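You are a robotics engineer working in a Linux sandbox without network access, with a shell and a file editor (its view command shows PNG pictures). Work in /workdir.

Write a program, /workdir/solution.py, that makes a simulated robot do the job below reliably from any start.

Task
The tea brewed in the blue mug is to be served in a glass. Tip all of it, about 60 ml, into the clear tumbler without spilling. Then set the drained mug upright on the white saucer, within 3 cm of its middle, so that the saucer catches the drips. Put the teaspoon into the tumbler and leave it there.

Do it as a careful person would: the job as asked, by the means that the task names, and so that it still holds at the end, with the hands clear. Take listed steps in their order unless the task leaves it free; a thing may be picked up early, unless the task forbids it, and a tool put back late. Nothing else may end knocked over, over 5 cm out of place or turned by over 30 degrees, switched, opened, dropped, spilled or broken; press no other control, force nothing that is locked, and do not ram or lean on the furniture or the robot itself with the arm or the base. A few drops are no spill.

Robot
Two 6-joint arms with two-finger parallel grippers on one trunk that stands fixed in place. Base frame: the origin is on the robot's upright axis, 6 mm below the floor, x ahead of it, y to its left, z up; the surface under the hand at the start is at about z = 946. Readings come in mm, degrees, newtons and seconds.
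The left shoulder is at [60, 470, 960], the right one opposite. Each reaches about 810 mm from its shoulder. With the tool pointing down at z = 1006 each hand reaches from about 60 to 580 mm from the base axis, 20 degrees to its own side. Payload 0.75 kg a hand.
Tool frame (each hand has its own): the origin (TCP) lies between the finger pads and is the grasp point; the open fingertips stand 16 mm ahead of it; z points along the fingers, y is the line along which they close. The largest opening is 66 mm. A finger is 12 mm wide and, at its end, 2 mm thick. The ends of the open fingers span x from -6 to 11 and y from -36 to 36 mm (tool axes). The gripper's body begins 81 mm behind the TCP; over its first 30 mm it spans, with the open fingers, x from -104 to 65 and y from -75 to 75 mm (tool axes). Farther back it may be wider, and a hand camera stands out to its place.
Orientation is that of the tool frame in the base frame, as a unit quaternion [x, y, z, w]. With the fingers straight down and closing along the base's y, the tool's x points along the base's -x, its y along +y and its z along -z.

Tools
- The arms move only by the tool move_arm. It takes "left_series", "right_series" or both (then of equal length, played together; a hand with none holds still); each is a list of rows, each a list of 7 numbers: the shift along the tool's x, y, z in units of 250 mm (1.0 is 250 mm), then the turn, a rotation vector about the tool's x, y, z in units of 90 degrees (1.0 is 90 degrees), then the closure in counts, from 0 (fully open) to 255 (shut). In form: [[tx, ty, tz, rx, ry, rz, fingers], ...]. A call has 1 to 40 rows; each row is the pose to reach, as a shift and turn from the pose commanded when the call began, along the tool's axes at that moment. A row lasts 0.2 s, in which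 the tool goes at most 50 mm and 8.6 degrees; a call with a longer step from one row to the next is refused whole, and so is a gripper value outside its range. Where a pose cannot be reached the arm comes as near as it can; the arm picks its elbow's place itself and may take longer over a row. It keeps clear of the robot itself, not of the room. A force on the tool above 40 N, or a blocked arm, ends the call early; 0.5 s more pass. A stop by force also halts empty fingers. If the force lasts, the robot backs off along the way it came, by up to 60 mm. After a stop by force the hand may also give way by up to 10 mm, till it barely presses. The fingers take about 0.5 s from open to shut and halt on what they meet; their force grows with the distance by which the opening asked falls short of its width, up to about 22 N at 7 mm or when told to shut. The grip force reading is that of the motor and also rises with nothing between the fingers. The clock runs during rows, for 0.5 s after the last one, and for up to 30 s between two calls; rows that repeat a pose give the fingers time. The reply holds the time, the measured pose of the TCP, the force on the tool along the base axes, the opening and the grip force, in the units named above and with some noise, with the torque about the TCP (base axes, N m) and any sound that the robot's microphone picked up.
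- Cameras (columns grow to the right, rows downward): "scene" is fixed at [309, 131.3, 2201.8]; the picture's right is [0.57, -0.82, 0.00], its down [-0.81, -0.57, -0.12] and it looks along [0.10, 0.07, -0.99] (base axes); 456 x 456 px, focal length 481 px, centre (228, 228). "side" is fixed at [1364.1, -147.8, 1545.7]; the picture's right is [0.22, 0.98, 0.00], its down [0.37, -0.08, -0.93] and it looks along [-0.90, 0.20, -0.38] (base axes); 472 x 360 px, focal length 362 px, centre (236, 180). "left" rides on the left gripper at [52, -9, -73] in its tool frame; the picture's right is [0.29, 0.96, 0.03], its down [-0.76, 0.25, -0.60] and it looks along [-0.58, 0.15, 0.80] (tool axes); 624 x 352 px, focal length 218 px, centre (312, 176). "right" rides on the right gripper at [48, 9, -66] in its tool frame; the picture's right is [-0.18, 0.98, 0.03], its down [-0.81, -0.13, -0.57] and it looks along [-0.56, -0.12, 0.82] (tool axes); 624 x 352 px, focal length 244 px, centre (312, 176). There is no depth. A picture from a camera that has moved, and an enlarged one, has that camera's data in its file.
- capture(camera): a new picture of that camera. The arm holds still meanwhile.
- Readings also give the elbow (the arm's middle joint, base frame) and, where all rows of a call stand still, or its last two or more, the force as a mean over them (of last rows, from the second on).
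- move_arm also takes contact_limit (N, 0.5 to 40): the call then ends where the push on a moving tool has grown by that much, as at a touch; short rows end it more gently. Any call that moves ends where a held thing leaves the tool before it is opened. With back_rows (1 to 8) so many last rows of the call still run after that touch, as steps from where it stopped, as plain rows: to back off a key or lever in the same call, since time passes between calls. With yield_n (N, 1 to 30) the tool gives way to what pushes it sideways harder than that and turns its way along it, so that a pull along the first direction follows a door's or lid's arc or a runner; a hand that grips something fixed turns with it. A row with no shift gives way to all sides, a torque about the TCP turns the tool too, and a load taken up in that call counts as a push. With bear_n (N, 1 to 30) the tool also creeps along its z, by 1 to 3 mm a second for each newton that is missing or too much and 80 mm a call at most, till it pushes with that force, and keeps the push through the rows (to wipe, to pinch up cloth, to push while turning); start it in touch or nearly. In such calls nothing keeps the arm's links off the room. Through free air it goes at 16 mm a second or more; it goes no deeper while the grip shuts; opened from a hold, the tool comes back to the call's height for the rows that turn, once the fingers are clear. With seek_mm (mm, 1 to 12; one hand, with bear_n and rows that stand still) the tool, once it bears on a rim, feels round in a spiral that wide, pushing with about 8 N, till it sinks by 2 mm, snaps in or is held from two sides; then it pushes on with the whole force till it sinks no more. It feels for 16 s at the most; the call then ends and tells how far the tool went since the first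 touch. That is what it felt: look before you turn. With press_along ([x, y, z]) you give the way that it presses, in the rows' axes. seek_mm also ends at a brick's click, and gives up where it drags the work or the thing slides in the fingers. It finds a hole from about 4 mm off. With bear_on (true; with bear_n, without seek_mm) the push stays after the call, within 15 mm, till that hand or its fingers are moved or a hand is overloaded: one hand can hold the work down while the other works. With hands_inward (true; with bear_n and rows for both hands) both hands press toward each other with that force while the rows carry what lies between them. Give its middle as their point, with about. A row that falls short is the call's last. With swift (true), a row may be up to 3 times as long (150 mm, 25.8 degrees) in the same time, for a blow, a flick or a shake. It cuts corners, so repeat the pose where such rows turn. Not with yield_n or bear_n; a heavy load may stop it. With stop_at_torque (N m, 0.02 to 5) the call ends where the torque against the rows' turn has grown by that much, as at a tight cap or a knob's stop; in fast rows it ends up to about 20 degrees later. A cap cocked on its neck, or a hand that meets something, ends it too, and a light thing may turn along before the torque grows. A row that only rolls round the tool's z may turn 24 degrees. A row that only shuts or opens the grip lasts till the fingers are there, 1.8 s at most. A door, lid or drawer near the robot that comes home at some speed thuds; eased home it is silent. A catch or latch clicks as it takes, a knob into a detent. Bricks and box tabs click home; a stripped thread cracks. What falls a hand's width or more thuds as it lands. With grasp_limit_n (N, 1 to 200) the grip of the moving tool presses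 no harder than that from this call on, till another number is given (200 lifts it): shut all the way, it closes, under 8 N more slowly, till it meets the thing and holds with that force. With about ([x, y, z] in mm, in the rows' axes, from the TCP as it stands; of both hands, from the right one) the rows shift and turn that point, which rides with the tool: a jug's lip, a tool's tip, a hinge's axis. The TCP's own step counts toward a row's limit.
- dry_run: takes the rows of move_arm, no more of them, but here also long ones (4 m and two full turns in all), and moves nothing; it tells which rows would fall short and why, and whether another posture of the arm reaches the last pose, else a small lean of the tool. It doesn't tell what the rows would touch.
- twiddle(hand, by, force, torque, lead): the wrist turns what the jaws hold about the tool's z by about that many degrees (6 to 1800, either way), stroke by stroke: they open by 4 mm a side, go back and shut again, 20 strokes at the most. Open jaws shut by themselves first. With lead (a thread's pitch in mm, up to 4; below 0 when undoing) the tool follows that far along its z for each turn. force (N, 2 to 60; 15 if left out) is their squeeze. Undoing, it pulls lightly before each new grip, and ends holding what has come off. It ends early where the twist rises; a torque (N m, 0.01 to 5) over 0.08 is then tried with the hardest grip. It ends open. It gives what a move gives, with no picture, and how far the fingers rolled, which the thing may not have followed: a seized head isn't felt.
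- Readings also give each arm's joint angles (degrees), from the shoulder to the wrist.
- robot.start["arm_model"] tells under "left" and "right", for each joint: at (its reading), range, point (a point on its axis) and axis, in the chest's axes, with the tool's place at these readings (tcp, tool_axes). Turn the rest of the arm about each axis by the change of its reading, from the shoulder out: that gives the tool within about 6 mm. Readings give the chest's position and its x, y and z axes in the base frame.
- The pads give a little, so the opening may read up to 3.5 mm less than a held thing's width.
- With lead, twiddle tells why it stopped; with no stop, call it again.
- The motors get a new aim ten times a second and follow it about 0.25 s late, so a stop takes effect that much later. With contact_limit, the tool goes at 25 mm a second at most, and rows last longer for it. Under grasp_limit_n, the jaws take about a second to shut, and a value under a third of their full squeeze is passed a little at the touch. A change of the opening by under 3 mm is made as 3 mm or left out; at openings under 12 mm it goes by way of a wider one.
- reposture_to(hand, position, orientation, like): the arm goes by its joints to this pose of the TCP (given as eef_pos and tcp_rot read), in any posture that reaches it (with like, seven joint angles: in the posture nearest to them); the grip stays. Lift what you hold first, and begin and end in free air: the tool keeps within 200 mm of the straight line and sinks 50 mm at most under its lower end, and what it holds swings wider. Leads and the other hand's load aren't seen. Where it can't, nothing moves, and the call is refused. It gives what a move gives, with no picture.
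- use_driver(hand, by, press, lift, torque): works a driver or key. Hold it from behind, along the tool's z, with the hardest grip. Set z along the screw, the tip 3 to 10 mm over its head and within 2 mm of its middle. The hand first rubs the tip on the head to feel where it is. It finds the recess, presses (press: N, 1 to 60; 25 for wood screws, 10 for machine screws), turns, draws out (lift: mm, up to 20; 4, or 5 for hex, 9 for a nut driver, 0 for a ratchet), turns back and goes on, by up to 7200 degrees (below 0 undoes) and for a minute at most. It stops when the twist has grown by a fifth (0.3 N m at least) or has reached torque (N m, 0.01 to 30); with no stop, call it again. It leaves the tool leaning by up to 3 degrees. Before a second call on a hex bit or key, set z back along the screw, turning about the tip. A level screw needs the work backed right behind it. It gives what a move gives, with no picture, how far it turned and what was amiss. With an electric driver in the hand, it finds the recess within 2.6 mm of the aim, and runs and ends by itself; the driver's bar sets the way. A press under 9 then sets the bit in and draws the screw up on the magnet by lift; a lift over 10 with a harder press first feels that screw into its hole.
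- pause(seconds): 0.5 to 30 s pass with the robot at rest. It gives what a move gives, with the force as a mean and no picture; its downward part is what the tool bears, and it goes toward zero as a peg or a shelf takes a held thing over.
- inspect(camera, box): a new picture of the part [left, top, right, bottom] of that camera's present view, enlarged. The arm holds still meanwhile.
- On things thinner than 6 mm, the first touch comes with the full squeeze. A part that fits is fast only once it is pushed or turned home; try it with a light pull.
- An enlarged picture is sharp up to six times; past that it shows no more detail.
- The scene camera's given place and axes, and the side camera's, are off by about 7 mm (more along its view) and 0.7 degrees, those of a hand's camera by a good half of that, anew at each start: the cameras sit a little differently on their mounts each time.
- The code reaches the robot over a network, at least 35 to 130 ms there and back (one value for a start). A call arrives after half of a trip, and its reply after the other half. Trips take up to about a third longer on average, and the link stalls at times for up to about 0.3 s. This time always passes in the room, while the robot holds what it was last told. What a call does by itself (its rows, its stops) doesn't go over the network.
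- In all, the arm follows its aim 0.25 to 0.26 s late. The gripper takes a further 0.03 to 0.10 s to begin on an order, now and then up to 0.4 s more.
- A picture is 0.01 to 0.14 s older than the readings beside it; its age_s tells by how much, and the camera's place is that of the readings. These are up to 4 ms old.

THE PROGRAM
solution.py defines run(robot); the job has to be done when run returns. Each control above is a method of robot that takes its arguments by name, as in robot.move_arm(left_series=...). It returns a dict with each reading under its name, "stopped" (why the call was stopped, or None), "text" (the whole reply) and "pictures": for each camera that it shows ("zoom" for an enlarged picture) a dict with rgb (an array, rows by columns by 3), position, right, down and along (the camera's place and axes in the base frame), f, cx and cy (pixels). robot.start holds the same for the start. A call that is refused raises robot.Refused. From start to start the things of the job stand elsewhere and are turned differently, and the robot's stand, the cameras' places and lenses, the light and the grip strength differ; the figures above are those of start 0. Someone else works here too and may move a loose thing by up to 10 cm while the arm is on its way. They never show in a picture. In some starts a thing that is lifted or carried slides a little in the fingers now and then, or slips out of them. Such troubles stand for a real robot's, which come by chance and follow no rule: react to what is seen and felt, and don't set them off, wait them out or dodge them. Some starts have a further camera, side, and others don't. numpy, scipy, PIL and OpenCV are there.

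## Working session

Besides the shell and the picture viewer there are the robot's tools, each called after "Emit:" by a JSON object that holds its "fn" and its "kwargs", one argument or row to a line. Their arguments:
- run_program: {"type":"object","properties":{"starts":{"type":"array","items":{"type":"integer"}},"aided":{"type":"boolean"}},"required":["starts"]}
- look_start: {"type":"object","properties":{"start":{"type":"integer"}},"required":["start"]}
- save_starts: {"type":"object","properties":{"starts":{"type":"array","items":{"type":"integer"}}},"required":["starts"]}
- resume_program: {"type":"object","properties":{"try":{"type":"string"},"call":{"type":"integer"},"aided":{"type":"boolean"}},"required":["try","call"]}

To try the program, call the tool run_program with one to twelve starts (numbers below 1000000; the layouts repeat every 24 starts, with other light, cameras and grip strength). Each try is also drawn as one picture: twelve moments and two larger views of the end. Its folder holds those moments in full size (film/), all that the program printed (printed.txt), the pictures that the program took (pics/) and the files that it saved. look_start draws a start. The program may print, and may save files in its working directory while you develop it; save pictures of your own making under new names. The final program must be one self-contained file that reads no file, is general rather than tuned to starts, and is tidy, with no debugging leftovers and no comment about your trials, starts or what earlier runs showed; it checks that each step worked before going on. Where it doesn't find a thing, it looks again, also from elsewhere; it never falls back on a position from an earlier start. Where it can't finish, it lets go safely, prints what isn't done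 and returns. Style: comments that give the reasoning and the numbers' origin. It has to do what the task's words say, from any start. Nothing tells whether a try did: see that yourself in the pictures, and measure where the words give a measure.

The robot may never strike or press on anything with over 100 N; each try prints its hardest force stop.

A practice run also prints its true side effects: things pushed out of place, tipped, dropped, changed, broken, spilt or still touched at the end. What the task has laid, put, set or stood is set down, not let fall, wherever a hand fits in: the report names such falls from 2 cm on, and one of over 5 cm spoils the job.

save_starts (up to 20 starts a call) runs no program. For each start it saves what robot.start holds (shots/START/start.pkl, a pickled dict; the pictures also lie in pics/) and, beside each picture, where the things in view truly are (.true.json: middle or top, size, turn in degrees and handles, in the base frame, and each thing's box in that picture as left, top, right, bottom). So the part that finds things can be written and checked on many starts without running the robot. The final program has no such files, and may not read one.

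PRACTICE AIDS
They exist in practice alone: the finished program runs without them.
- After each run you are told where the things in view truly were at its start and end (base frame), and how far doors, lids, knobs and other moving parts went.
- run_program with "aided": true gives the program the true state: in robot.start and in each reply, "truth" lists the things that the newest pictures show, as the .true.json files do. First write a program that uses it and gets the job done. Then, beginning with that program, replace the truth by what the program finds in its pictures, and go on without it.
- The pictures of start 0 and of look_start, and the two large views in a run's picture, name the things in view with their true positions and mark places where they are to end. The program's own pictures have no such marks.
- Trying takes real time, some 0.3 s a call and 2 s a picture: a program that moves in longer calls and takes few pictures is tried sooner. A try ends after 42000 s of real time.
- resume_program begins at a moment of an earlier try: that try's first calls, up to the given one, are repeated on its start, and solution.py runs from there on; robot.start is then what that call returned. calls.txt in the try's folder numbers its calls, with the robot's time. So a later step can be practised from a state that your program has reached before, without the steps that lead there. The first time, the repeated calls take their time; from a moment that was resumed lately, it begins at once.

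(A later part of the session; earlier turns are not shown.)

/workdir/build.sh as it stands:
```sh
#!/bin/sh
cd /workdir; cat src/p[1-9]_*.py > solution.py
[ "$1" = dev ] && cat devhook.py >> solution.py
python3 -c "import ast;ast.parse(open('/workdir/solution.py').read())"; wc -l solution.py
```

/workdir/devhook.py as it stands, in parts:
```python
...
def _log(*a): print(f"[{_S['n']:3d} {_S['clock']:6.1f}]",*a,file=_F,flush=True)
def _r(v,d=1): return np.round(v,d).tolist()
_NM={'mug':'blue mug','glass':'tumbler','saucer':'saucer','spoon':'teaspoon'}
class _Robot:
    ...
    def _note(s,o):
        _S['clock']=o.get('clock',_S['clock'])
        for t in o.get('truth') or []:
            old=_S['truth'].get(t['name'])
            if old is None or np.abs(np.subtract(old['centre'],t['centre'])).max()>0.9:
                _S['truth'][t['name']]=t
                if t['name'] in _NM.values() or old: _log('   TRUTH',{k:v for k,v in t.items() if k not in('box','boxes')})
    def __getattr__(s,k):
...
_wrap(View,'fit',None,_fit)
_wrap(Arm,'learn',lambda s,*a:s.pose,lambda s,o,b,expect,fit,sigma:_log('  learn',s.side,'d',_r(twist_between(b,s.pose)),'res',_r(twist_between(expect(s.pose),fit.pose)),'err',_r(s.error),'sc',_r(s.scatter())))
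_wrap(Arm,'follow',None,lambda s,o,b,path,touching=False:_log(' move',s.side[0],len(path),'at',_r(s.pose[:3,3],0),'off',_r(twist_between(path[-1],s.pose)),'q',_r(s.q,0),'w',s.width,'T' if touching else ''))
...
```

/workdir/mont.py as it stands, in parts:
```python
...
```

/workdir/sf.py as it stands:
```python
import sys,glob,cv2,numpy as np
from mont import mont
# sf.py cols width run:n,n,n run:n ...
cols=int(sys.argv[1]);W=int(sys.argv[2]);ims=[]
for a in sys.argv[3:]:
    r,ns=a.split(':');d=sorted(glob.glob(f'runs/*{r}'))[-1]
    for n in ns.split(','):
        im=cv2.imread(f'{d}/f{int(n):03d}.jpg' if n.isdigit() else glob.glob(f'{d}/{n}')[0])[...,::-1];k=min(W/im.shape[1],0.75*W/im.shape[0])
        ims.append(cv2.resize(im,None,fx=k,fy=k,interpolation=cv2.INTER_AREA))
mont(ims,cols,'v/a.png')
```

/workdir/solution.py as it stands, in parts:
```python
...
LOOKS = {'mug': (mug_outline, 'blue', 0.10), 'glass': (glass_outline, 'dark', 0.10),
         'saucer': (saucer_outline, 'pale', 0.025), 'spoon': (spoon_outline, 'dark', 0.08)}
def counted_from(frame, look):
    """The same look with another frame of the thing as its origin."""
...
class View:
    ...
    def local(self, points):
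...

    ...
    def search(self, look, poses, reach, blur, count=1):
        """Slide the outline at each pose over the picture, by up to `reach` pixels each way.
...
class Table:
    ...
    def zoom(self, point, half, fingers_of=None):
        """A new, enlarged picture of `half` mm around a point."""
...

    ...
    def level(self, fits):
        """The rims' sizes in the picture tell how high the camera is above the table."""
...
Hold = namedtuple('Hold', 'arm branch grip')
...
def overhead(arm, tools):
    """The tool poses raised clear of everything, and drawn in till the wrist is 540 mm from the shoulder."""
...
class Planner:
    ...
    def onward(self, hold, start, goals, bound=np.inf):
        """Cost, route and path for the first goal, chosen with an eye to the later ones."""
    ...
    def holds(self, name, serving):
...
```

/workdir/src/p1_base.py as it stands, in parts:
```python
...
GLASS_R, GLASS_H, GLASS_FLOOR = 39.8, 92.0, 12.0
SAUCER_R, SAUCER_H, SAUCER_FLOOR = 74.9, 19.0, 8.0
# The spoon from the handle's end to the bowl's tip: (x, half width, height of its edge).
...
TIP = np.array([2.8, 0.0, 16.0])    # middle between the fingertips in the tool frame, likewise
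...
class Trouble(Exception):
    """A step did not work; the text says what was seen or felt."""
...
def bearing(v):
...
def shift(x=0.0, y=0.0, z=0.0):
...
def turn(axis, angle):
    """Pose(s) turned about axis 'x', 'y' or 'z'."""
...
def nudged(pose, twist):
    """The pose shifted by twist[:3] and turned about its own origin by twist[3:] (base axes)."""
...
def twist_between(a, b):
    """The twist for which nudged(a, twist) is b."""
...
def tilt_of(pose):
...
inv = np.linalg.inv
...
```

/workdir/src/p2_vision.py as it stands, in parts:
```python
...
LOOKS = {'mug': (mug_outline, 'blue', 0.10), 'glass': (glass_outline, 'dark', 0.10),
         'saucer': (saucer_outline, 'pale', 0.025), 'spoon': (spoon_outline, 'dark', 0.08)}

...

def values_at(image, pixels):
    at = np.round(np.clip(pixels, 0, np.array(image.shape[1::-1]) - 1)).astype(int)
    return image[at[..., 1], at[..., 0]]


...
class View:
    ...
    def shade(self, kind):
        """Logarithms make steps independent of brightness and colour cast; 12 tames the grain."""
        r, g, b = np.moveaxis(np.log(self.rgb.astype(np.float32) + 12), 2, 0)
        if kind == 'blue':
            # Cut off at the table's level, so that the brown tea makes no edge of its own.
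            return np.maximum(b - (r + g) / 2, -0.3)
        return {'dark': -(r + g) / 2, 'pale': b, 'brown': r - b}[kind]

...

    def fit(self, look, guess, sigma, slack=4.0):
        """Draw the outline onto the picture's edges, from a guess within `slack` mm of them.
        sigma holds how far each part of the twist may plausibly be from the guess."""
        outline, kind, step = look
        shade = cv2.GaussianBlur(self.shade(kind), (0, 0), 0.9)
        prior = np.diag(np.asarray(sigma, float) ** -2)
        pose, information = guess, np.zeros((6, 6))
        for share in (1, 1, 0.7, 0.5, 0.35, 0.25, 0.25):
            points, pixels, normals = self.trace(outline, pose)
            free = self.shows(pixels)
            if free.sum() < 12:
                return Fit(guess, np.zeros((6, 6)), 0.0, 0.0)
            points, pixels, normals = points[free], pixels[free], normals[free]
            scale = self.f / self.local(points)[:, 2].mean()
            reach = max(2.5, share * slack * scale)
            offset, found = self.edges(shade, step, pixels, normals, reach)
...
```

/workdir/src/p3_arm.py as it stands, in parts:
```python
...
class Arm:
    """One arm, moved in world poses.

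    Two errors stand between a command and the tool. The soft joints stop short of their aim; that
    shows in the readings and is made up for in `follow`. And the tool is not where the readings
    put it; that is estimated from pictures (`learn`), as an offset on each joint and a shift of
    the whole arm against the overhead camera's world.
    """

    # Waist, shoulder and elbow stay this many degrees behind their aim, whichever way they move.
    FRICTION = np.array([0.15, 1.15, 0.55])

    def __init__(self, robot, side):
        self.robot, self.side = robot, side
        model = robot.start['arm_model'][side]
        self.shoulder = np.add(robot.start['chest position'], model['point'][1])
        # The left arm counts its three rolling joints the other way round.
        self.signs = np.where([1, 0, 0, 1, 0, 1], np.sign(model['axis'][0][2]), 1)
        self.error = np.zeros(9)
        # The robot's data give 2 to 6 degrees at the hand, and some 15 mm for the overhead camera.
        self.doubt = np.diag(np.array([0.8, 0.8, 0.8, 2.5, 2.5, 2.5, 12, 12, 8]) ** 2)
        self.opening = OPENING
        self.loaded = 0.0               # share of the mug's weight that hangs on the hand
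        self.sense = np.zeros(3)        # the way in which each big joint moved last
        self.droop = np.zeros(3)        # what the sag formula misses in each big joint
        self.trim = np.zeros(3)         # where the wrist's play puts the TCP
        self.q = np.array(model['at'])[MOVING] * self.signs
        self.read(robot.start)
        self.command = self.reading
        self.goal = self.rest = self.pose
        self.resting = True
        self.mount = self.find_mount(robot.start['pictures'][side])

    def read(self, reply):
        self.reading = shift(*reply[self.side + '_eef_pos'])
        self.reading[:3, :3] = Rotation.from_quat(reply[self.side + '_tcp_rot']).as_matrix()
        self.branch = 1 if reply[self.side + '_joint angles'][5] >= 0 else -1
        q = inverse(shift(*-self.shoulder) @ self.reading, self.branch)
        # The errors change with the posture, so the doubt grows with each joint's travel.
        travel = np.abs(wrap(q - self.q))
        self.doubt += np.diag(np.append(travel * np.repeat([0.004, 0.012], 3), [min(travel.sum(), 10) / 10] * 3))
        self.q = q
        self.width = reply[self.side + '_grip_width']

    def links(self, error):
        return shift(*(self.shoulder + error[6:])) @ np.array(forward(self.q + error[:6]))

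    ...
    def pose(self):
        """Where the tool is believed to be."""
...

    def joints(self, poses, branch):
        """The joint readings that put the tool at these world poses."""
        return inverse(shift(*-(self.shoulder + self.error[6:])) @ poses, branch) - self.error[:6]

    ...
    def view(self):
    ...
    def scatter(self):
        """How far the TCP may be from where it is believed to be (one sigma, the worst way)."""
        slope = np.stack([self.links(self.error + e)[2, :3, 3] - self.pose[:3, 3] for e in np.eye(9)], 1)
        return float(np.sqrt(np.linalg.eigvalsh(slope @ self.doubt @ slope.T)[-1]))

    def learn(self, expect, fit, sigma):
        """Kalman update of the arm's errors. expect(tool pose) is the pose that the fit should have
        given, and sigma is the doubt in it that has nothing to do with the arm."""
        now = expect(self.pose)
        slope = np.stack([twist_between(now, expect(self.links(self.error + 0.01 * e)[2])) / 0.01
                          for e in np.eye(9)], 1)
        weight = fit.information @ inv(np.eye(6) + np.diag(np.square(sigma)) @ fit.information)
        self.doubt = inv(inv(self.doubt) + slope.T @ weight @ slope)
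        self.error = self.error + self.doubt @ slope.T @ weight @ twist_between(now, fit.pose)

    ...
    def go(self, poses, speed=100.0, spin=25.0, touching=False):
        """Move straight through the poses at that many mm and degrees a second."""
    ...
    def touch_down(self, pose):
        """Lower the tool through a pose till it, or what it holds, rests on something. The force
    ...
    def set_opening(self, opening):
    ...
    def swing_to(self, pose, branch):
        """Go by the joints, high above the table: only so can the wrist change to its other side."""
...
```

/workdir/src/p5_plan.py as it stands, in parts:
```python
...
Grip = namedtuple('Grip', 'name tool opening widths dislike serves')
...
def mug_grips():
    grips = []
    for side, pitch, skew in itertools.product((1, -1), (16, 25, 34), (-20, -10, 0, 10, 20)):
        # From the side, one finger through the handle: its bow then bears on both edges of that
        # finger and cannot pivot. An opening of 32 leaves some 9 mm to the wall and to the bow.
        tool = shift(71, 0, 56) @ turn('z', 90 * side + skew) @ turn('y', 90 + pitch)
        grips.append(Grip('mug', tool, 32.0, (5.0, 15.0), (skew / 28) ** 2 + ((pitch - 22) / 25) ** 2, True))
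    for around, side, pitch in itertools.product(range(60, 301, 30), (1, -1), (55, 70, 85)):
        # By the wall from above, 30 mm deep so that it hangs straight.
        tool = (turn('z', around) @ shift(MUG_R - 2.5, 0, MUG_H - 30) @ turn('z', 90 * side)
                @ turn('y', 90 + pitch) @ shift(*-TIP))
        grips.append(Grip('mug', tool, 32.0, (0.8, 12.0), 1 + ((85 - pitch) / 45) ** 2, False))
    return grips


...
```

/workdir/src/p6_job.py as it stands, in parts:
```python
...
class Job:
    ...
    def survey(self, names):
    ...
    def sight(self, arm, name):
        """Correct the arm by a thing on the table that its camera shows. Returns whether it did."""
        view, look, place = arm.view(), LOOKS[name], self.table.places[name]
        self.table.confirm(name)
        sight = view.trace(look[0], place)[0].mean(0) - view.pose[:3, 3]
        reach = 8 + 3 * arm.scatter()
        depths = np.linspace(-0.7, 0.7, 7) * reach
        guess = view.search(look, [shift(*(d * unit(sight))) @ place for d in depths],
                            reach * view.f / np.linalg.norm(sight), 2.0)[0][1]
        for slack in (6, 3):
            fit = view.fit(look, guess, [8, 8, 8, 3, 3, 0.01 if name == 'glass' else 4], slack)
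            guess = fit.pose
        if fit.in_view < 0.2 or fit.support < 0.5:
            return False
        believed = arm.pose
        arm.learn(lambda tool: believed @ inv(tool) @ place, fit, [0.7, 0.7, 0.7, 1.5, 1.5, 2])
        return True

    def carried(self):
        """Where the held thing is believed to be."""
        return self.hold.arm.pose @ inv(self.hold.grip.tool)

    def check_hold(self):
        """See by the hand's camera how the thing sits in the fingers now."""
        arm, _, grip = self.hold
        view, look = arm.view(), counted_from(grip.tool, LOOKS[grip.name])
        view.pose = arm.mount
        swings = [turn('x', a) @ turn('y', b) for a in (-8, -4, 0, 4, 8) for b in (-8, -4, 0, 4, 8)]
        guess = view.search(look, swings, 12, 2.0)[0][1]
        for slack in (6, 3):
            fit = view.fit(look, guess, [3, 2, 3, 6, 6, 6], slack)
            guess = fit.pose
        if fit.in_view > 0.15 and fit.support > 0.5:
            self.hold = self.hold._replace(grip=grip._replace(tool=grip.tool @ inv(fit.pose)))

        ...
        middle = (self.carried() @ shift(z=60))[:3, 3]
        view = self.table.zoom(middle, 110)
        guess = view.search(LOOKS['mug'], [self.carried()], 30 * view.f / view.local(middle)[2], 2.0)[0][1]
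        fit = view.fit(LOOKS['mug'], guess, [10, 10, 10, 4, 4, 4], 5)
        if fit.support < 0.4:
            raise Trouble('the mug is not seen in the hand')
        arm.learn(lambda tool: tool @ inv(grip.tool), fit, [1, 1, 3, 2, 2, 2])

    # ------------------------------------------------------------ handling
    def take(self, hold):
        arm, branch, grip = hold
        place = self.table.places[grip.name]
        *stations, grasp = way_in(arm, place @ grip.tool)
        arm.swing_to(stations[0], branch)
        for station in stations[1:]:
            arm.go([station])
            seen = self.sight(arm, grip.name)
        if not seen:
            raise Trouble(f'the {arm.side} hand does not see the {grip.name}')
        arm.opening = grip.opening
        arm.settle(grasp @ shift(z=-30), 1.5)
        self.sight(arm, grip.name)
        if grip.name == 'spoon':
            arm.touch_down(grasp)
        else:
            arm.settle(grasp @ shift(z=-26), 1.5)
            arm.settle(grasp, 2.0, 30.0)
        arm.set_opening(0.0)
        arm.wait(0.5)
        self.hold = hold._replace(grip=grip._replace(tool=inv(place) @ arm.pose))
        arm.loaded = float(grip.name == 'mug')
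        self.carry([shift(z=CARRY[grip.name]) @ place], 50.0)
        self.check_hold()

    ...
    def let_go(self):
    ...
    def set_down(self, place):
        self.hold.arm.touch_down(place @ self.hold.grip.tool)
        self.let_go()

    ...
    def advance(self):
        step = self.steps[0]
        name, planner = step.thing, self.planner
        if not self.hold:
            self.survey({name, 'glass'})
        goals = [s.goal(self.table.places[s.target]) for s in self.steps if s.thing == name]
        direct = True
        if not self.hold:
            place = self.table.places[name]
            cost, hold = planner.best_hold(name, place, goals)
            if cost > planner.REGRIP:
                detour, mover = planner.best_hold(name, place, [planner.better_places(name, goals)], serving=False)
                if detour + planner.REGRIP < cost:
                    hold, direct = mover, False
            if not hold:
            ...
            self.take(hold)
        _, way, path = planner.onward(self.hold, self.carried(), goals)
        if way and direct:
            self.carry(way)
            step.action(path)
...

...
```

View /workdir/v/a.png

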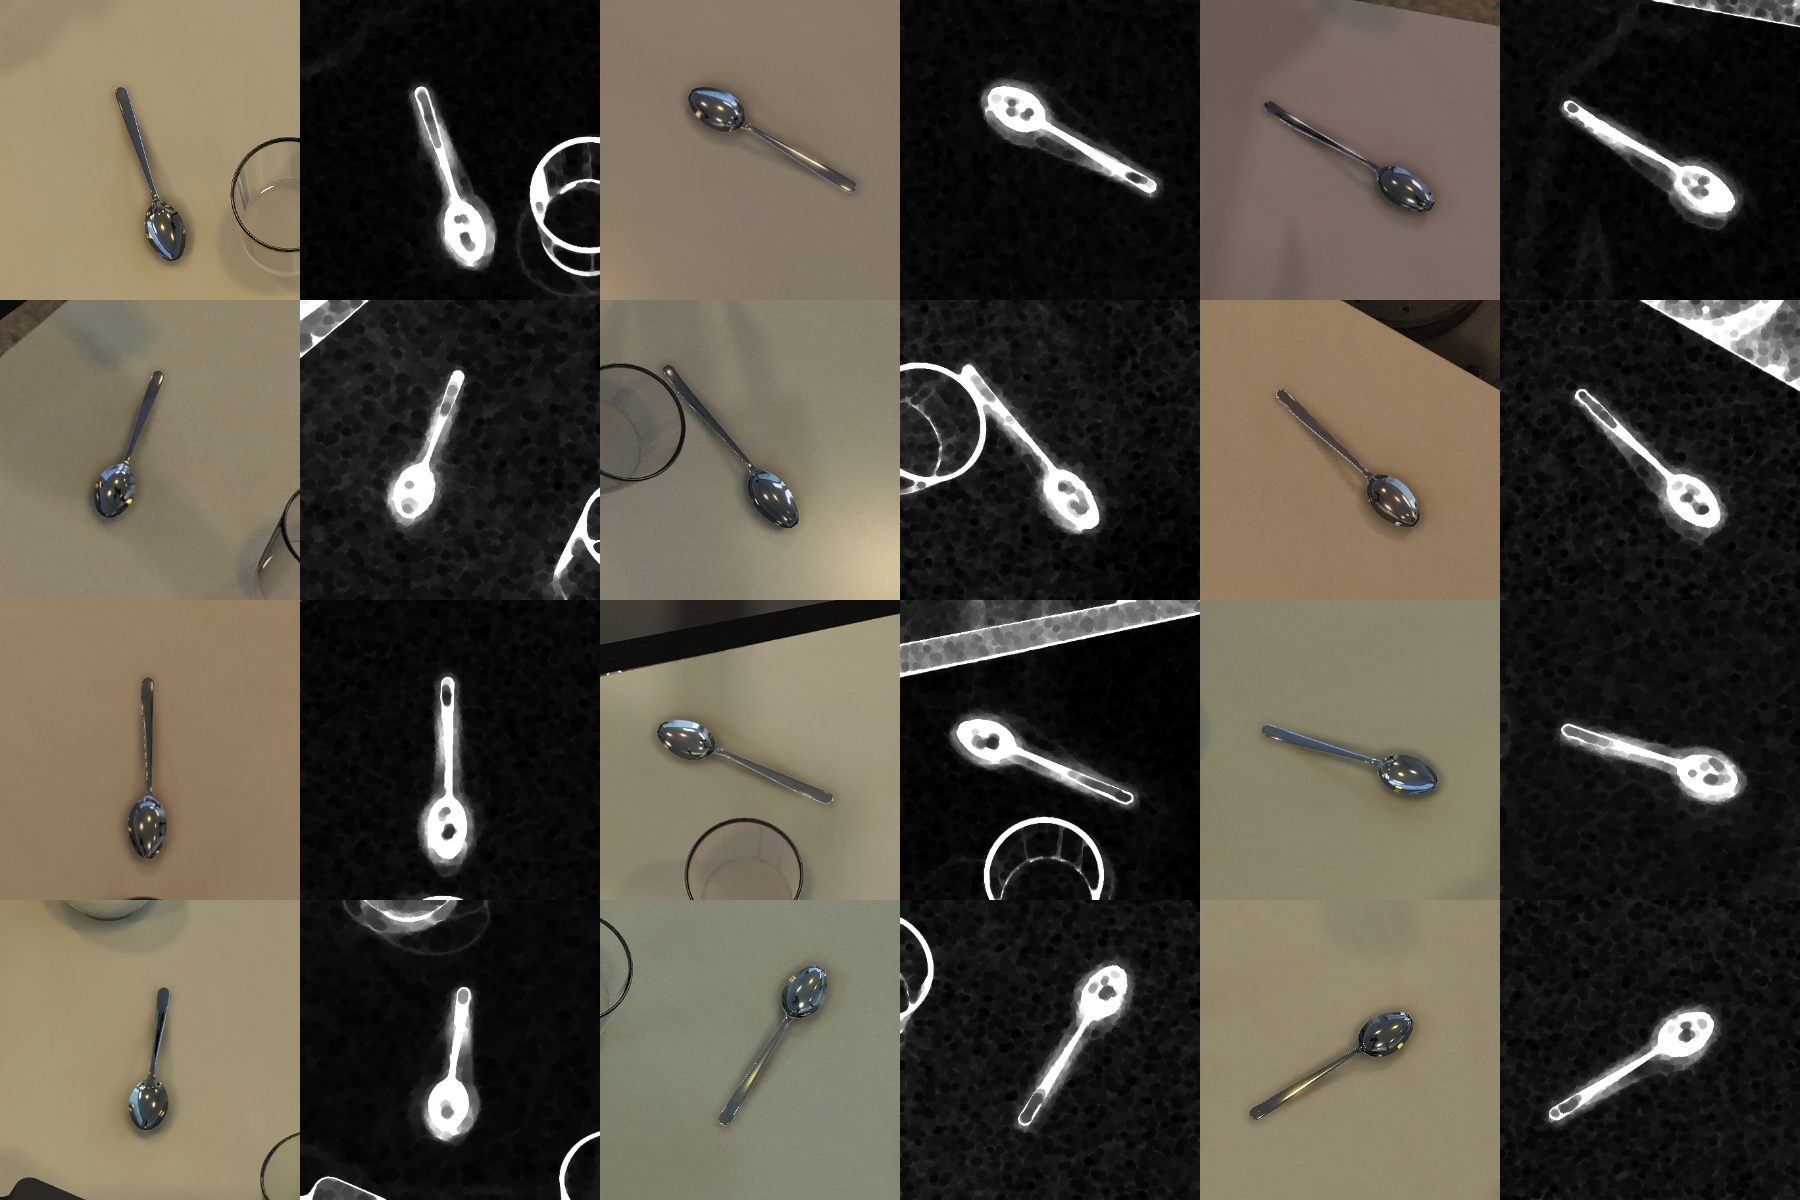

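```bash
cd /workdir && python3 - <<'EOF'
s=open('src/p2_vision.py').read()
s=s.replace('''        r, g, b = np.moveaxis(np.log(self.rgb.astype(np.float32) + 12), 2, 0)
''','''        logs = np.log(self.rgb.astype(np.float32) + 12)
        r, g, b = np.moveaxis(logs, 2, 0)
        if kind == 'detail':
            # Polished steel may be lighter or darker than the table, but it is full of sharp detail,
            # which table and shadows lack. Closing fills the smooth spots between.
            sharp = cv2.morphologyEx(cv2.GaussianBlur(logs, (0, 0), 0.7), cv2.MORPH_GRADIENT, disc(3)).mean(2)
            grain = np.median(sharp[self.hidden == 0]) if not self.hidden.all() else 0.0
            sharp = np.clip((sharp - grain) / (0.12 + 2 * grain), 0, 1) ** 1.5 * (self.hidden == 0)
            return cv2.erode(cv2.dilate(sharp, disc(17)), disc(19))
''')
s=s.replace("'spoon': (spoon_outline, 'dark', 0.08)","'spoon': (spoon_outline, 'detail', 0.2)")
s=s.replace('''def values_at(''','''def disc(size):
    return cv2.getStructuringElement(cv2.MORPH_ELLIPSE, (size, size))


def values_at(''')
# fit: start apart from prior centre
s=s.replace('''    def fit(self, look, guess, sigma, slack=4.0):
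        """Draw the outline onto the picture's edges, from a guess within `slack` mm of them.
        sigma holds how far each part of the twist may plausibly be from the guess."""''','''    def fit(self, look, guess, sigma, slack=4.0):
        """Draw the outline onto the picture's edges, from a guess within `slack` mm of them.
        sigma holds how far each part of the twist may plausibly be from the guess."""''')
s=s.replace("for share in (1, 1, 0.7, 0.5, 0.35, 0.25, 0.25):","for share in (1, 1, 0.8, 0.65, 0.5, 0.4, 0.3, 0.25, 0.2):")
open('src/p2_vision.py','w').write(s)
s=open('src/p5_plan.py').read()
s=s.replace('''An opening of 32 leaves some 9 mm to the wall and to the bow.
        tool = shift(71, 0, 56) @ turn('z', 90 * side + skew) @ turn('y', 90 + pitch)
        grips.append(Grip('mug', tool, 32.0,''','''With the tips 13 mm through and 28 apart, some 7 mm are left all round.
        tool = shift(72, 0, 56) @ turn('z', 90 * side + skew) @ turn('y', 90 + pitch) @ shift(z=13) @ shift(*-TIP)
        grips.append(Grip('mug', tool, 28.0,''')
open('src/p5_plan.py','w').write(s)
s=open('src/p6_job.py').read()
s=s.replace('''        for slack in (6, 3):
            fit = view.fit(look, guess, [8, 8, 8, 3, 3, 0.01 if name == 'glass' else 4], slack)
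            guess = fit.pose
''','''        fit = view.fit(look, guess, [8, 8, 8, 3, 3, 0.01 if name == 'glass' else 4], 6)
''')
s=s.replace('''        for slack in (6, 3):
            fit = view.fit(look, guess, [3, 2, 3, 6, 6, 6], slack)
            guess = fit.pose
''','''        fit = view.fit(look, guess, [3, 2, 3, 6, 6, 6], 6)
''')
open('src/p6_job.py','w').write(s)
s=open('devhook.py').read()
s=s.replace("_log('   TRUTH',{k:v for k,v in t.items() if k not in('box','boxes')})","_log('   TRUTH',t['name'],*[str(t.get(k,'')).replace('.0','') for k in('centre','yaw','tilt','foot_top_z','handles')])")
s=s.replace("def _r(v,d=1): return np.round(v,d).tolist()","def _r(v,d=1): return str((np.round(v,d) if d else np.round(v).astype(int)).tolist()).replace(', ',' ').replace('-0.0','0').replace('0.0 ','0 ')")
open('devhook.py','w').write(s)
EOF
python3 t1.py | cut -d'|' -f1,5; ./build.sh dev
```

```text
1/ | 0.81 0.90 [-15  -7  -1] 1
13 | 0.92 0.90 [-7 14 12] -0
14 | 0.90 0.92 [ 0 -1 -8] -1
17 | 0.90 0.90 [-12 -11  10] 1
18 | 0.79 0.82 [ -2 -21  16] 0
19 | 0.90 0.98 [ 5 -2  4] 1
20 | 0.89 0.86 [11 -7  2] -1
22 | 0.91 0.88 [12 -8 11] 0
28 | 0.86 0.88 [-3  1 -1] 0
4/ | 0.89 0.84 [ 4 -6  1] -1
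7/ | 0.88 0.95 [ 2 10 21] 0
9/ | 0.88 0.97 [ 14 -12   6] -1
1385 solution.py
```

Emit:
{"fn": "run_program", "kwargs": {
  "starts": [14,6],
  "aided": true
}}

```text
start 14: the program ran to its end; ended at 80 s after 76 calls; force stops 0; side effects: none; picture: runs/010_start14/film.png
truly, at the start (base frame, mm): blue mug middle [613.0, 249.0, 994.0], turned -80.0 degrees; tumbler middle [640.0, 437.0, 993.0], turned -108.0 degrees; saucer middle [468.0, 30.0, 957.0], turned 11.0 degrees; teaspoon middle [423.0, 515.0, 954.0], turned 69.0 degrees; bamboo trivet middle [491.0, -192.0, 950.0], turned -62.0 degrees
truly, at the end (base frame, mm): blue mug middle [467.0, 12.0, 1000.0], turned -98.0 degrees; tumbler middle [640.0, 437.0, 993.0], turned -108.0 degrees; saucer middle [468.0, 30.0, 957.0], turned 11.0 degrees; teaspoon middle [397.0, 465.0, 954.0], turned 69.0 degrees; bamboo trivet middle [491.0, -192.0, 950.0], turned -62.0 degrees
truly, parts that move: near cable flap turns from 0 (shut) to 100 (open) degrees: -0 at the start, -0 to -0 on the way, -0 at the end; far cable flap turns from 0 (shut) to 100 (open) degrees: -0 at the start, -0 to -0 on the way, -0 at the end
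Stopped: the spoon is no longer where it was
clock 79.4 calls 76

start 6: the program ran to its end; ended at 21 s after 33 calls; force stops 0; side effects: blue mug is still touched; picture: runs/010_start6/film.png
truly, at the start (base frame, mm): blue mug middle [665.0, -438.0, 981.0], turned -92.0 degrees; tumbler middle [492.0, -361.0, 979.0], turned 13.0 degrees; saucer middle [392.0, -550.0, 943.0], turned 10.0 degrees; teaspoon middle [374.0, -224.0, 941.0], turned -172.0 degrees; milk jug middle [646.0, 307.0, 983.0], turned 123.0 degrees
truly, at the end (base frame, mm): blue mug middle [468.0, -492.0, 1029.0], turned -71.0 degrees; tumbler middle [492.0, -361.0, 979.0], turned 13.0 degrees; saucer middle [392.0, -550.0, 943.0], turned 10.0 degrees; teaspoon middle [374.0, -224.0, 941.0], turned -172.0 degrees; bamboo trivet middle [373.0, -830.0, 937.0], turned -144.0 degrees; paper napkin middle [736.0, -849.0, 934.0], its own corners [[629.0, -772.0, 935.0], [613.0, -896.0, 934.0], [843.0, -926.0, 934.0], [859.0, -802.0, 934.0]], 100% lying open; near cable flap middle [840.0, -344.0, 931.0], turned to -0.0 degrees (shut 0.0, open 100.0); milk jug middle [646.0, 307.0, 983.0], turned 123.0 degrees
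truly, parts that move: near cable flap turns from 0 (shut) to 100 (open) degrees: -0 at the start, -0 to -0 on the way, -0 at the end; far cable flap turns from 0 (shut) to 100 (open) degrees: -0 at the start, -0 to -0 on the way, -0 at the end
Stopped: the mug is not seen in the hand
clock 21.1 calls 33
```

```bash
cd /workdir && grep -v "confirm.ex\|find.ex" runs/010_start6/log.txt | tail -n +14 | cut -c1-170; grep -A6 "open 0" runs/010_start14/log.txt | cut -c1-170; tail -n 16 runs/010_start14/log.txt | cut -c1-170; ls runs/010_start6/f*jpg | tail -4;  ls runs/010_start14/f*jpg | tail -4
```

```text
[ 10    0.0] best_hold 0.69 right 1 mug p[73 -1 60] z[-0.31 0.85 -0.42] x[0.14 -0.4 -0.91] serves=True
[ 10    0.0] == take
[ 11    5.0]  swing r at [594 -503 1178] off [0.5 1.4 -2.2 -0.1 0 0.4] q [-14 3 86 48 41 -56]
[ 12    6.4]  move r 4 at [593 -504 1099] off [-0.1 0 -0.3 -0.1 -0.3 0.3] q [-14 4 100 66 33 -77] w 66.0 
[ 14    6.4]   fit 10 take.sight v0.48 s0.23 blue [-3.6 -3.2 -4.8 -0.1 -0.4 0.3]
[ 15    7.8]  move r 3 at [593 -505 1047] off [-0.2 -0.6 -0.1 0 -0.4 0.1] q [-14 7 106 81 30 -95] w 66.0 
[ 17    7.8]   fit 12 take.sight v0.65 s0.97 blue [5.5 2.5 0.7 3.1 1.9 -2.8]
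[ 17    7.8]   learn right d [-6.2 7.9 5.7 -2.5 -1.0 2.4] res [0.2 0 0.4 0.5 0.9 -0.4] err [0.2 -0.4 -0.3 -0.9 1.0 -2.2 -4.9 2.7 1.3] sc 3.5
[ 18    9.2]  move r 3 at [617 -496 1019] off [0.5 0.1 0.3 -0.1 -0.7 0.5] q [-13 15 103 89 27 -100] w 66.0 
[ 20    9.2]   fit 14 take.sight v0.66 s0.90 blue [1.1 1.4 1.3 1.8 0.1 -0.5]
[ 20    9.2]   learn right d [-0.7 0.1 -1.0 -0.6 -0.2 0.1] res [0.2 0.5 0.4 1.2 0 -0.4] err [0.3 -0.3 -0.3 -0.8 0.7 -3.0 -6.0 3.2 1.1] sc 2.3
[ 21   10.8]  move r 2 at [630 -492 1013] off [0.9 -0.3 0.5 -0.2 -0.7 0.5] q [-12 17 100 89 27 -99] w 28.0 
[ 23   10.8]   fit 16 take.sight v0.53 s0.93 blue [-0.1 0.8 0.8 0.9 -0.1 -0.8]
[ 23   10.8]   learn right d [0 0.4 0 -0.2 0 0.1] res [0 0.2 0.4 0.7 -0.1 -0.7] err [0.3 -0.3 -0.3 -0.8 0.7 -3.2 -6.0 3.2 1.2] sc 1.9
[ 24   11.8]  move r 1 at [633 -492 1010] off [0.1 -0.7 -0.9 0.1 -0.5 0.2] q [-12 18 100 89 26 -99] w 28.0 
[ 25   13.4]  move r 5 at [655 -483 1000] off [-0.3 0.5 -0.1 0.2 -0.7 0.4] q [-10 22 95 90 25 -99] w 28.0 
[ 26   14.8]    TRUTH blue mug [665, -438, 983] -92 5 [930, 1035] [[663, -492, 989]]
[ 26   14.8]  open 0.0 10.0
[ 28   17.4]    TRUTH blue mug [644, -443, 1030] -73 25 [970, 1090] [[663, -493, 1038]]
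[ 28   17.4]  move r 5 at [658 -483 1047] off [2.5 -0.5 2.9 -1.0 -1.2 0.3] q [-10 19 91 77 26 -85] w 7.6 
[ 28   17.4]   held mug [659.1 -484.5 1043.0] tilt 1.6 yaw -91.3 TRUE-BELIEF [-3.4 0.2 2.0]
[ 29   17.4]   fit 17 take.check_hold v0.41 s0.30 blue [-0.1 -1.0 -0.2 6.4 0.5 4.6]
[ 29   17.4]   held mug [659.1 -484.5 1043.0] tilt 1.6 yaw -91.3 TRUE-BELIEF [-3.4 0.2 2.0]
[ 30   20.3]    TRUTH blue mug [470, -492, 1034] -72 24 [974, 1094] [[490, -542, 1042]]
[ 30   20.3]  move r 11 at [484 -533 1049] off [0.3 1.3 4.6 -0.9 -1.4 0.3] q [-27 -7 125 86 41 -104] w 7.6 
[ 30   20.3]   held mug [485.1 -534.1 1044.7] tilt 1.6 yaw -89.7 TRUE-BELIEF [-2.4 0.8 4.3]
[ 30   20.3] == pour
[ 31   21.1]    TRUTH blue mug [468, -491, 1030] -71 25 [970, 1089] [[488, -541, 1037]]
[ 31   21.1]  move r 1 at [482 -532 1044] off [-1.0 1.7 0.3 -0.8 -0.7 0.4] q [-27 -7 125 85 41 -104] w 7.6 
[ 31   21.1]   held mug [483.8 -533.7 1040.4] tilt 1.1 yaw -89.6 TRUE-BELIEF [-3.1 1.4 3.6]
[ 32   21.1]    TRUTH blue mug [468, -491, 1029] -71 25 [970, 1089] [[488, -541, 1037]]
[ 32   21.1]   fit 18 sight_from_above.check_hold v0.43 s0.23 blue [0.6 -0.1 0 2.0 1.9 0.9]
[ 32   21.1]   held mug [483.8 -533.7 1040.4] tilt 1.1 yaw -89.6 TRUE-BELIEF [-3.1 1.4 3.6]
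[ 33   21.1]    TRUTH blue mug [468, -492, 1029] -71 25 [969, 1089] [[489, -541, 1036]]
[ 33   21.1]   fit 19 pour.sight_from_above v0.73 s0.23 blue [0.6 -1.8 -0.2 -3.3 -0.8 0.3]
[ 33   21.1] TROUBLE in sight_from_above the mug is not seen in the hand
[ 33   21.1] END
[ 27   13.9]  open 0.0 10.4
[ 29   16.7]    TRUTH blue mug [613, 246, 1038] -75 4 [985, 1090] [[627, 195, 1049]]
[ 29   16.7]  move l 5 at [621 193 1046] off [2.0 -1.4 1.2 -1.3 -1.1 0.4] q [-38 29 73 68 48 -84] w 10.0 
[ 29   16.7]   held mug [621.0 191.7 1041.2] tilt 1.7 yaw -80.3 TRUE-BELIEF [4.7 1.2 0.8]
[ 30   16.7]   fit 17 take.check_hold v0.29 s0.92 blue [-1.6 -0.4 -0.3 -0.3 3.6 -2.1]
[ 30   16.7]   held mug [621.8 191.6 1041.0] tilt 3.5 yaw -79.1 TRUE-BELIEF [3.9 1.4 1.0]
[ 31   18.2]    TRUTH blue mug [623, 312, 1039] -80 3 [988, 1091] [[632, 260, 1049]]
[ 66   72.1] == take
[ 67   75.2]  swing l at [406 469 1177] off [1.0 -0.5 -2.7 0 0.6 -0.4] q [-6 0 67 13 109 -67]
[ 68   77.0]  move l 6 at [405 469 1075] off [-0.2 -0.3 -0.8 0.1 0.2 0.0] q [-7 -5 93 12 88 -73] w 66.0 
[ 70   77.0]   fit 31 confirm.examine v1.00 s0.88 detail [-0.6 0.4 -1.9 0 0 0.0]
[ 70   77.0]   fit 32 take.sight v0.94 s0.89 detail [-0.8 -2.9 4.6 -1.0 -0.4 1.6]
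[ 70   77.0]   learn left d [5.7 0.5 -2.1 0 -0.7 -1.1] res [-0.3 -1.5 2.1 -1.0 -1.1 0.4] err [-0.7 0.6 0.2 1.5 -1.7 -1.9 -6.4 -2.5 -1.9] sc 3.8
[ 71   78.3]  move l 3 at [403 469 1028] off [-2.2 -0.4 0.7 -0.1 0 -0.1] q [-7 -5 102 12 81 -76] w 66.0 
[ 73   78.3]    TRUTH teaspoon [423, 514, 954] 69 0 [947, 961] [[416, 496, 953]]
[ 73   78.3]   fit 33 confirm.examine v0.70 s0.88 detail [-2.4 1.7 -5.5 0 0 -0.7]
[ 73   78.3]   fit 34 take.sight v1.00 s0.83 detail [-0.3 -2.8 5.7 -1.9 -0.3 0.9]
[ 73   78.3]   learn left d [1.3 1.8 -2.8 0.3 0.1 -0.4] res [-0.3 -1.3 2.0 -1.6 -0.2 0.5] err [-0.8 0.8 0.2 1.8 -1.8 -1.7 -5.5 -1.3 -3.8] sc 2.1
[ 74   79.4]    TRUTH teaspoon [397, 465, 954] 69 0 [947, 961] [[390, 447, 953]]
[ 74   79.4]  move l 2 at [403 470 997] off [-1.8 0.5 -2.7 0 0.5 -0.2] q [-7 -4 106 12 76 -77] w 66.0 
[ 76   79.4]   fit 35 confirm.examine v0.67 s0.16 detail [-0.7 -1.8 -1.9 0 0 -0.3]
[ 76   79.4] TROUBLE in confirm the spoon is no longer where it was
[ 76   79.4] END
runs/010_start6/f016.jpg
runs/010_start6/f017.jpg
runs/010_start6/f018.jpg
runs/010_start6/f019.jpg
runs/010_start14/f032.jpg
runs/010_start14/f033.jpg
runs/010_start14/f034.jpg
runs/010_start14/f035.jpg
```

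```bash
cd /workdir && python3 sf.py 3 624 start6:10,16,17,19 start14:17,34
```

```text
(no output)
```

View /workdir/v/a.png

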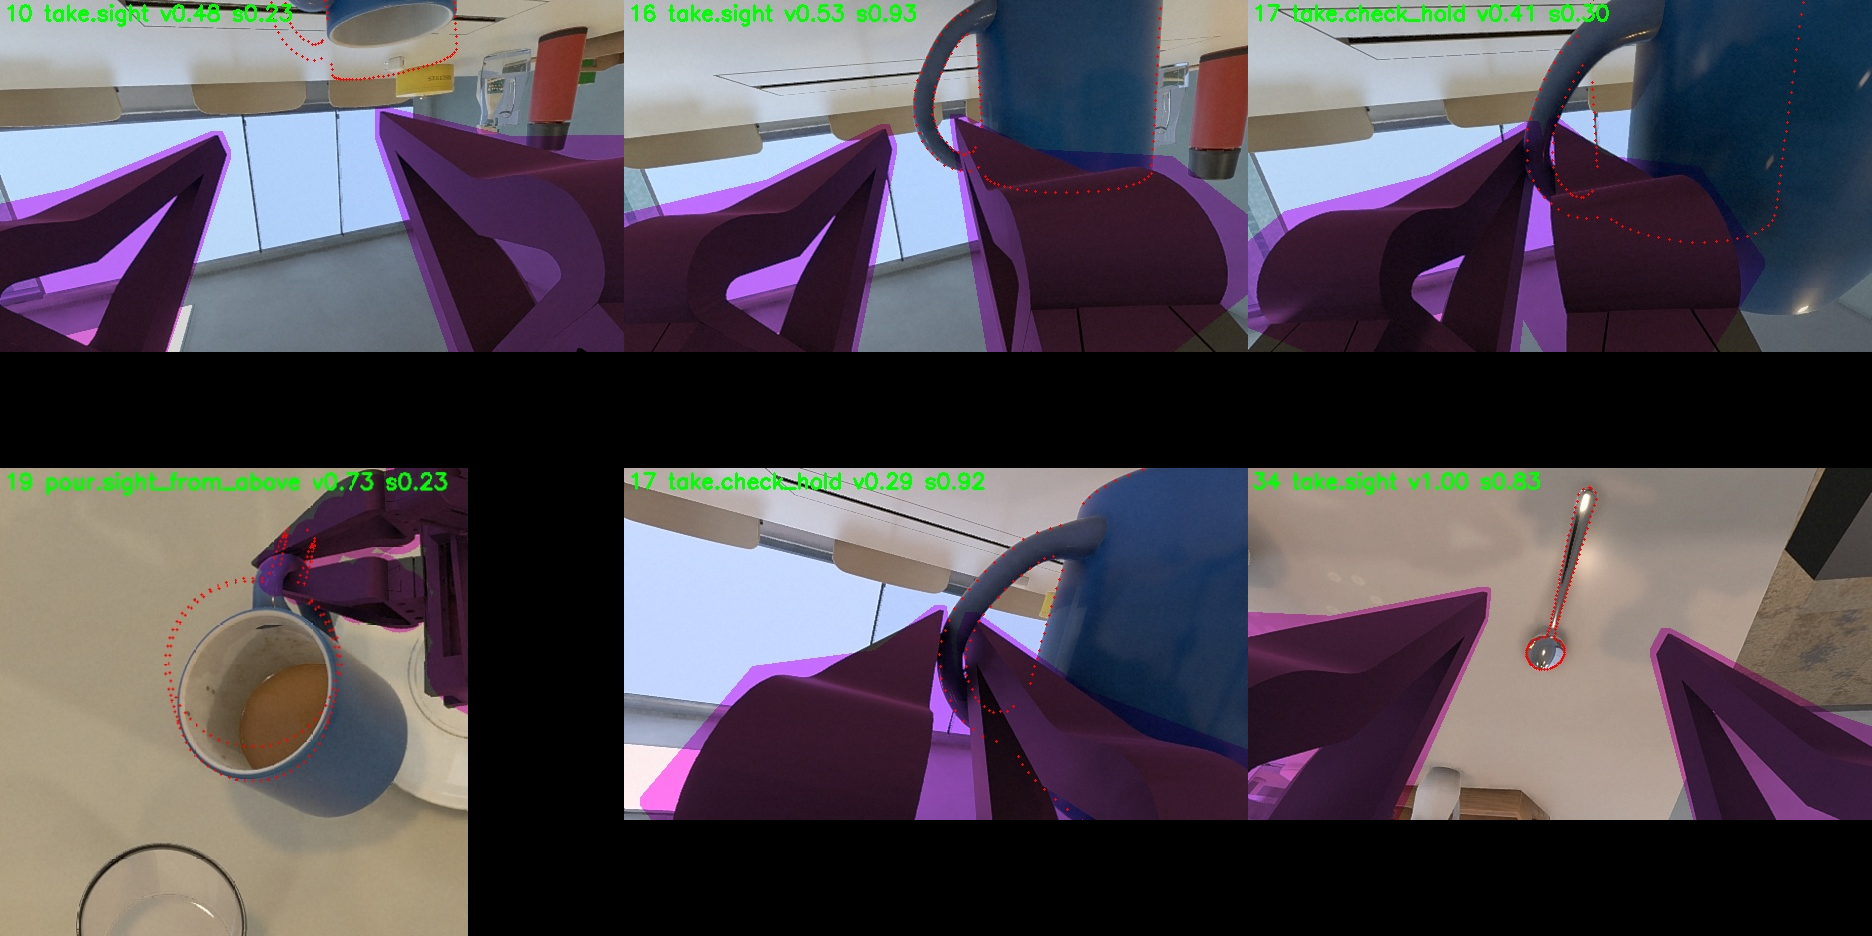

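```bash
cd /workdir && python3 - <<'EOF'
s=open('src/p3_arm.py').read()
s=s.replace('''    put it; that is estimated from pictures (`learn`), as an offset on each joint and a shift of
    the whole arm against the overhead camera's world.
''','''    put it; that is estimated from pictures (`learn`). The estimate, `error`, holds an offset on each
    joint, a shift of the whole arm against the overhead camera's world, and the twist by which a
    held thing has slid in the fingers.
''')
s=s.replace("self.error = np.zeros(9)","self.error = np.zeros(15)")
s=s.replace("np.array([0.8, 0.8, 0.8, 2.5, 2.5, 2.5, 12, 12, 8]) ** 2)","np.array([0.8, 0.8, 0.8, 2.5, 2.5, 2.5, 12, 12, 8] + [1] * 6) ** 2)")
s=s.replace("self.doubt += np.diag(np.append(travel * np.repeat([0.004, 0.012], 3), [min(travel.sum(), 10) / 10] * 3))",
"self.doubt[:6, :6] += np.diag(travel * np.repeat([0.004, 0.012], 3))\n        self.doubt[6:9, 6:9] += np.eye(3) * min(travel.sum() / 10, 1)")
s=s.replace("error[6:]","error[6:9]")
s=s.replace('''    def joints(self, poses''','''    def slip(self, error):
        return nudged(np.eye(4), error[9:])

    def allow_slip(self, sigma, slip=None):
        """Widen the doubt in how the held thing sits or, given a slip, begin anew from that."""
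        if slip is not None:
            self.error[9:] = twist_between(np.eye(4), slip)
            self.doubt[9:], self.doubt[:, 9:] = 0.0, 0.0
        self.doubt[9:, 9:] += np.diag(np.square(sigma))

    def joints(self, poses''')
s=s.replace("- self.pose[:3, 3] for e in np.eye(9)], 1)","- self.pose[:3, 3] for e in np.eye(15)], 1)")
s=s.replace('''expect(tool pose) is the pose''','''expect(error) is the pose''')
s=s.replace('''        now = expect(self.pose)
        slope = np.stack([twist_between(now, expect(self.links(self.error + 0.01 * e)[2])) / 0.01
                          for e in np.eye(9)], 1)
''','''        now = expect(self.error)
        slope = np.stack([twist_between(now, expect(self.error + 0.01 * e)) / 0.01 for e in np.eye(15)], 1)
''')
open('src/p3_arm.py','w').write(s)

s=open('src/p6_job.py').read()
s=s.replace("arm.learn(lambda tool: believed @ inv(tool) @ place,","arm.learn(lambda error: believed @ inv(arm.links(error)[2]) @ place,")
s=s.replace("fit.support < 0.5:\n            return False","fit.support < 0.6:\n            return False")
a=s.index("    def carried(self)");b=s.index("    # ------------------------------------------------------------ handling")
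s=s[:a]+'''    def actual(self):
        """The hold as it is, with the slip."""
        arm, _, grip = self.hold
        return self.hold._replace(grip=grip._replace(tool=grip.tool @ inv(arm.slip(arm.error))))

    def carried(self):
        """Where the held thing is believed to be."""
        return self.hold.arm.pose @ inv(self.actual().grip.tool)

    def check_hold(self):
        """See by the hand's camera how the thing sits in the fingers now."""
        arm, _, grip = self.hold
        view, look = arm.view(), counted_from(grip.tool, LOOKS[grip.name])
        view.pose = arm.mount
        sigma = [2, 1, 2, 4, 5, 4]
        fit = view.fit(look, arm.slip(arm.error), sigma, 6)
        arm.allow_slip(sigma)
        if fit.support < 0.75:
            swings = itertools.product(range(-24, 25, 8), range(-36, 37, 9), range(-14, 15, 7))
            guess = view.search(look, [nudged(np.eye(4), np.array([0, 0, 0, *s])) for s in swings], 21, 3.0)[0][1]
            other = view.fit(look, guess, 2 * np.array(sigma), 8)
            if other.support > max(fit.support + 0.1, 0.6):
                fit = other
                arm.allow_slip(2 * np.array(sigma), fit.pose)
        if fit.support > 0.55:
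            arm.learn(arm.slip, fit, [0.7, 0.7, 0.7, 1, 2, 1])

    def sight_from_above(self):
        """Correct the arm by where the overhead camera shows the mug that it holds."""
        self.check_hold()
        arm, _, grip = self.hold
        middle = (self.carried() @ shift(z=60))[:3, 3]
        view = self.table.zoom(middle, 110)
        guess = view.search(LOOKS['mug'], [self.carried()], 30 * view.f / view.local(middle)[2], 2.0)[0][1]
        fit = view.fit(LOOKS['mug'], guess, [10, 10, 10, 4, 4, 4], 5)
        if fit.support < 0.4:
            raise Trouble('the mug is not seen in the hand')
        arm.learn(lambda error: arm.links(error)[2] @ arm.slip(error) @ inv(grip.tool), fit, [1, 1, 5, 1, 1, 2])

'''+s[b:]
s=s.replace('''        arm.loaded = float(grip.name == 'mug')
''','''        arm.allow_slip([2, 1, 2, 5, 5, 5], np.eye(4))
        arm.loaded = float(grip.name == 'mug')
''')
s=s.replace('''        arm, _, grip = self.hold
        arm.go(np.asarray(poses)''','''        arm, _, grip = self.actual()
        arm.go(np.asarray(poses)''')
s=s.replace("planner.onward(self.hold,","planner.onward(self.actual(),")
s=s.replace("self.hold.arm.touch_down(place @ self.hold.grip.tool)","self.hold.arm.touch_down(place @ self.actual().grip.tool)")
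open('src/p6_job.py','w').write(s)
s=open('src/p1_base.py').read().replace("74.9, 19.0, 8.0","74.9, 19.0, 6.0");open('src/p1_base.py','w').write(s)
s=open('devhook.py').read().replace("expect(s.pose)","expect(s.error)").replace("'err',_r(s.error),","'slip',_r(s.error[9:]),");open('devhook.py','w').write(s)
EOF
cat > x1.py <<'EOF'

def _work(self):
    self.table.level(self.survey(LOOKS))
    place=self.table.places['mug']
    arm=min(self.arms,key=lambda a:np.linalg.norm(a.shoulder-place[:3,3]));home=place
    for pitch,skew,depth,z in [(14,0,13,56),(18,0,13,56),(22,0,13,56),(26,0,13,56),(34,0,13,56),(18,10,13,56),(18,-10,13,56),(18,20,13,56),(25,10,13,56),(25,-10,13,56),(22,0,9,56),(22,0,18,56),(22,0,13,60),(22,0,13,52)]:
      try:
        self.survey(['mug']);place=self.table.places['mug']
        tool=shift(72,0,z)@turn('z',90+skew)@turn('y',90+pitch)@shift(z=depth)@shift(*-TIP)
        self.take(Hold(arm,1,Grip('mug',tool,28.,(3,18),0,True)))
        def rep(tag):
            t=_S['truth']['blue mug'];c=self.carried()
            _log('RESULT',pitch,skew,depth,z,tag,'w',arm.width,'slip',_r(arm.error[9:]),'true tilt/yaw',t['tilt'],t['yaw'],'bel',_r(tilt_of(c),0),_r(bearing(c[:3,0]),0))
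        rep('lift')
        up=arm.goal;arm.go([shift(z=50)@up]);arm.go([shift(z=70)@up@turn('z',-35)]);arm.go([shift(z=50)@up,up])
        try: self.sight_from_above()
        except Trouble: pass
        rep('roll')
        P=home@tool
        arm.go([shift(z=45)@P]);arm.touch_down(shift(z=10)@P);self.let_go()
        t=_S['truth']['blue mug'];_log('RESULT   down',t['centre'],t['yaw'],t['tilt'])
      except Trouble as e:
        _log('RESULT trouble',e);self.hold=None;arm.loaded=0;arm.set_opening(30);arm.go([arm.pose@shift(z=-50)]);arm.opening=66;arm.go([overhead(arm,arm.pose)]);arm.swing_to(arm.rest,1)
Job.work=_work
EOF
./build.sh dev; cat x1.py >> solution.py
```

```text
1409 solution.py
```

Emit:
{"fn": "run_program", "kwargs": {
  "starts": [14,22],
  "aided": true
}}

```text
start 14: the program ran to its end; ended at 174 s after 182 calls; force stops 2, the hardest at 40 N; side effects: none; picture: runs/011_start14/film.png
truly, at the start (base frame, mm): blue mug middle [613.0, 249.0, 994.0], turned -80.0 degrees; tumbler middle [640.0, 437.0, 993.0], turned -108.0 degrees; saucer middle [468.0, 30.0, 957.0], turned 11.0 degrees; teaspoon middle [423.0, 515.0, 954.0], turned 69.0 degrees; bamboo trivet middle [491.0, -192.0, 950.0], turned -62.0 degrees
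truly, at the end (base frame, mm): blue mug middle [606.0, 242.0, 994.0], turned -71.0 degrees; tumbler middle [640.0, 437.0, 993.0], turned -108.0 degrees; saucer middle [468.0, 30.0, 957.0], turned 11.0 degrees; teaspoon middle [423.0, 515.0, 954.0], turned 69.0 degrees; bamboo trivet middle [491.0, -192.0, 950.0], turned -62.0 degrees
truly, parts that move: near cable flap turns from 0 (shut) to 100 (open) degrees: -0 at the start, -0 to -0 on the way, -0 at the end; far cable flap turns from 0 (shut) to 100 (open) degrees: -0 at the start, -0 to -0 on the way, -0 at the end
Stopped: it found no way there; nothing moved
clock 174.0 calls 181

start 22: the program ran to its end; ended at 3 s after 10 calls; force stops 0; side effects: none; picture: runs/011_start22/film.png
truly, at the start (base frame, mm): blue mug middle [636.0, -425.0, 993.0], turned -95.0 degrees; tumbler middle [446.0, -96.0, 991.0], turned -149.0 degrees; saucer middle [405.0, -470.0, 955.0], turned -147.0 degrees; teaspoon middle [342.0, -77.0, 952.0], turned -124.0 degrees; bamboo trivet middle [469.0, -697.0, 949.0], turned -98.0 degrees; milk jug middle [621.0, 315.0, 995.0], turned 136.0 degrees
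truly, at the end (base frame, mm): blue mug middle [636.0, -425.0, 993.0], turned -95.0 degrees; tumbler middle [446.0, -96.0, 991.0], turned -149.0 degrees; saucer middle [405.0, -470.0, 955.0], turned -147.0 degrees; teaspoon middle [342.0, -77.0, 952.0], turned -124.0 degrees; bamboo trivet middle [469.0, -697.0, 949.0], turned -98.0 degrees; milk jug middle [621.0, 315.0, 995.0], turned 136.0 degrees
Stopped: it found no way there; nothing moved
clock 0.0 calls 9
```

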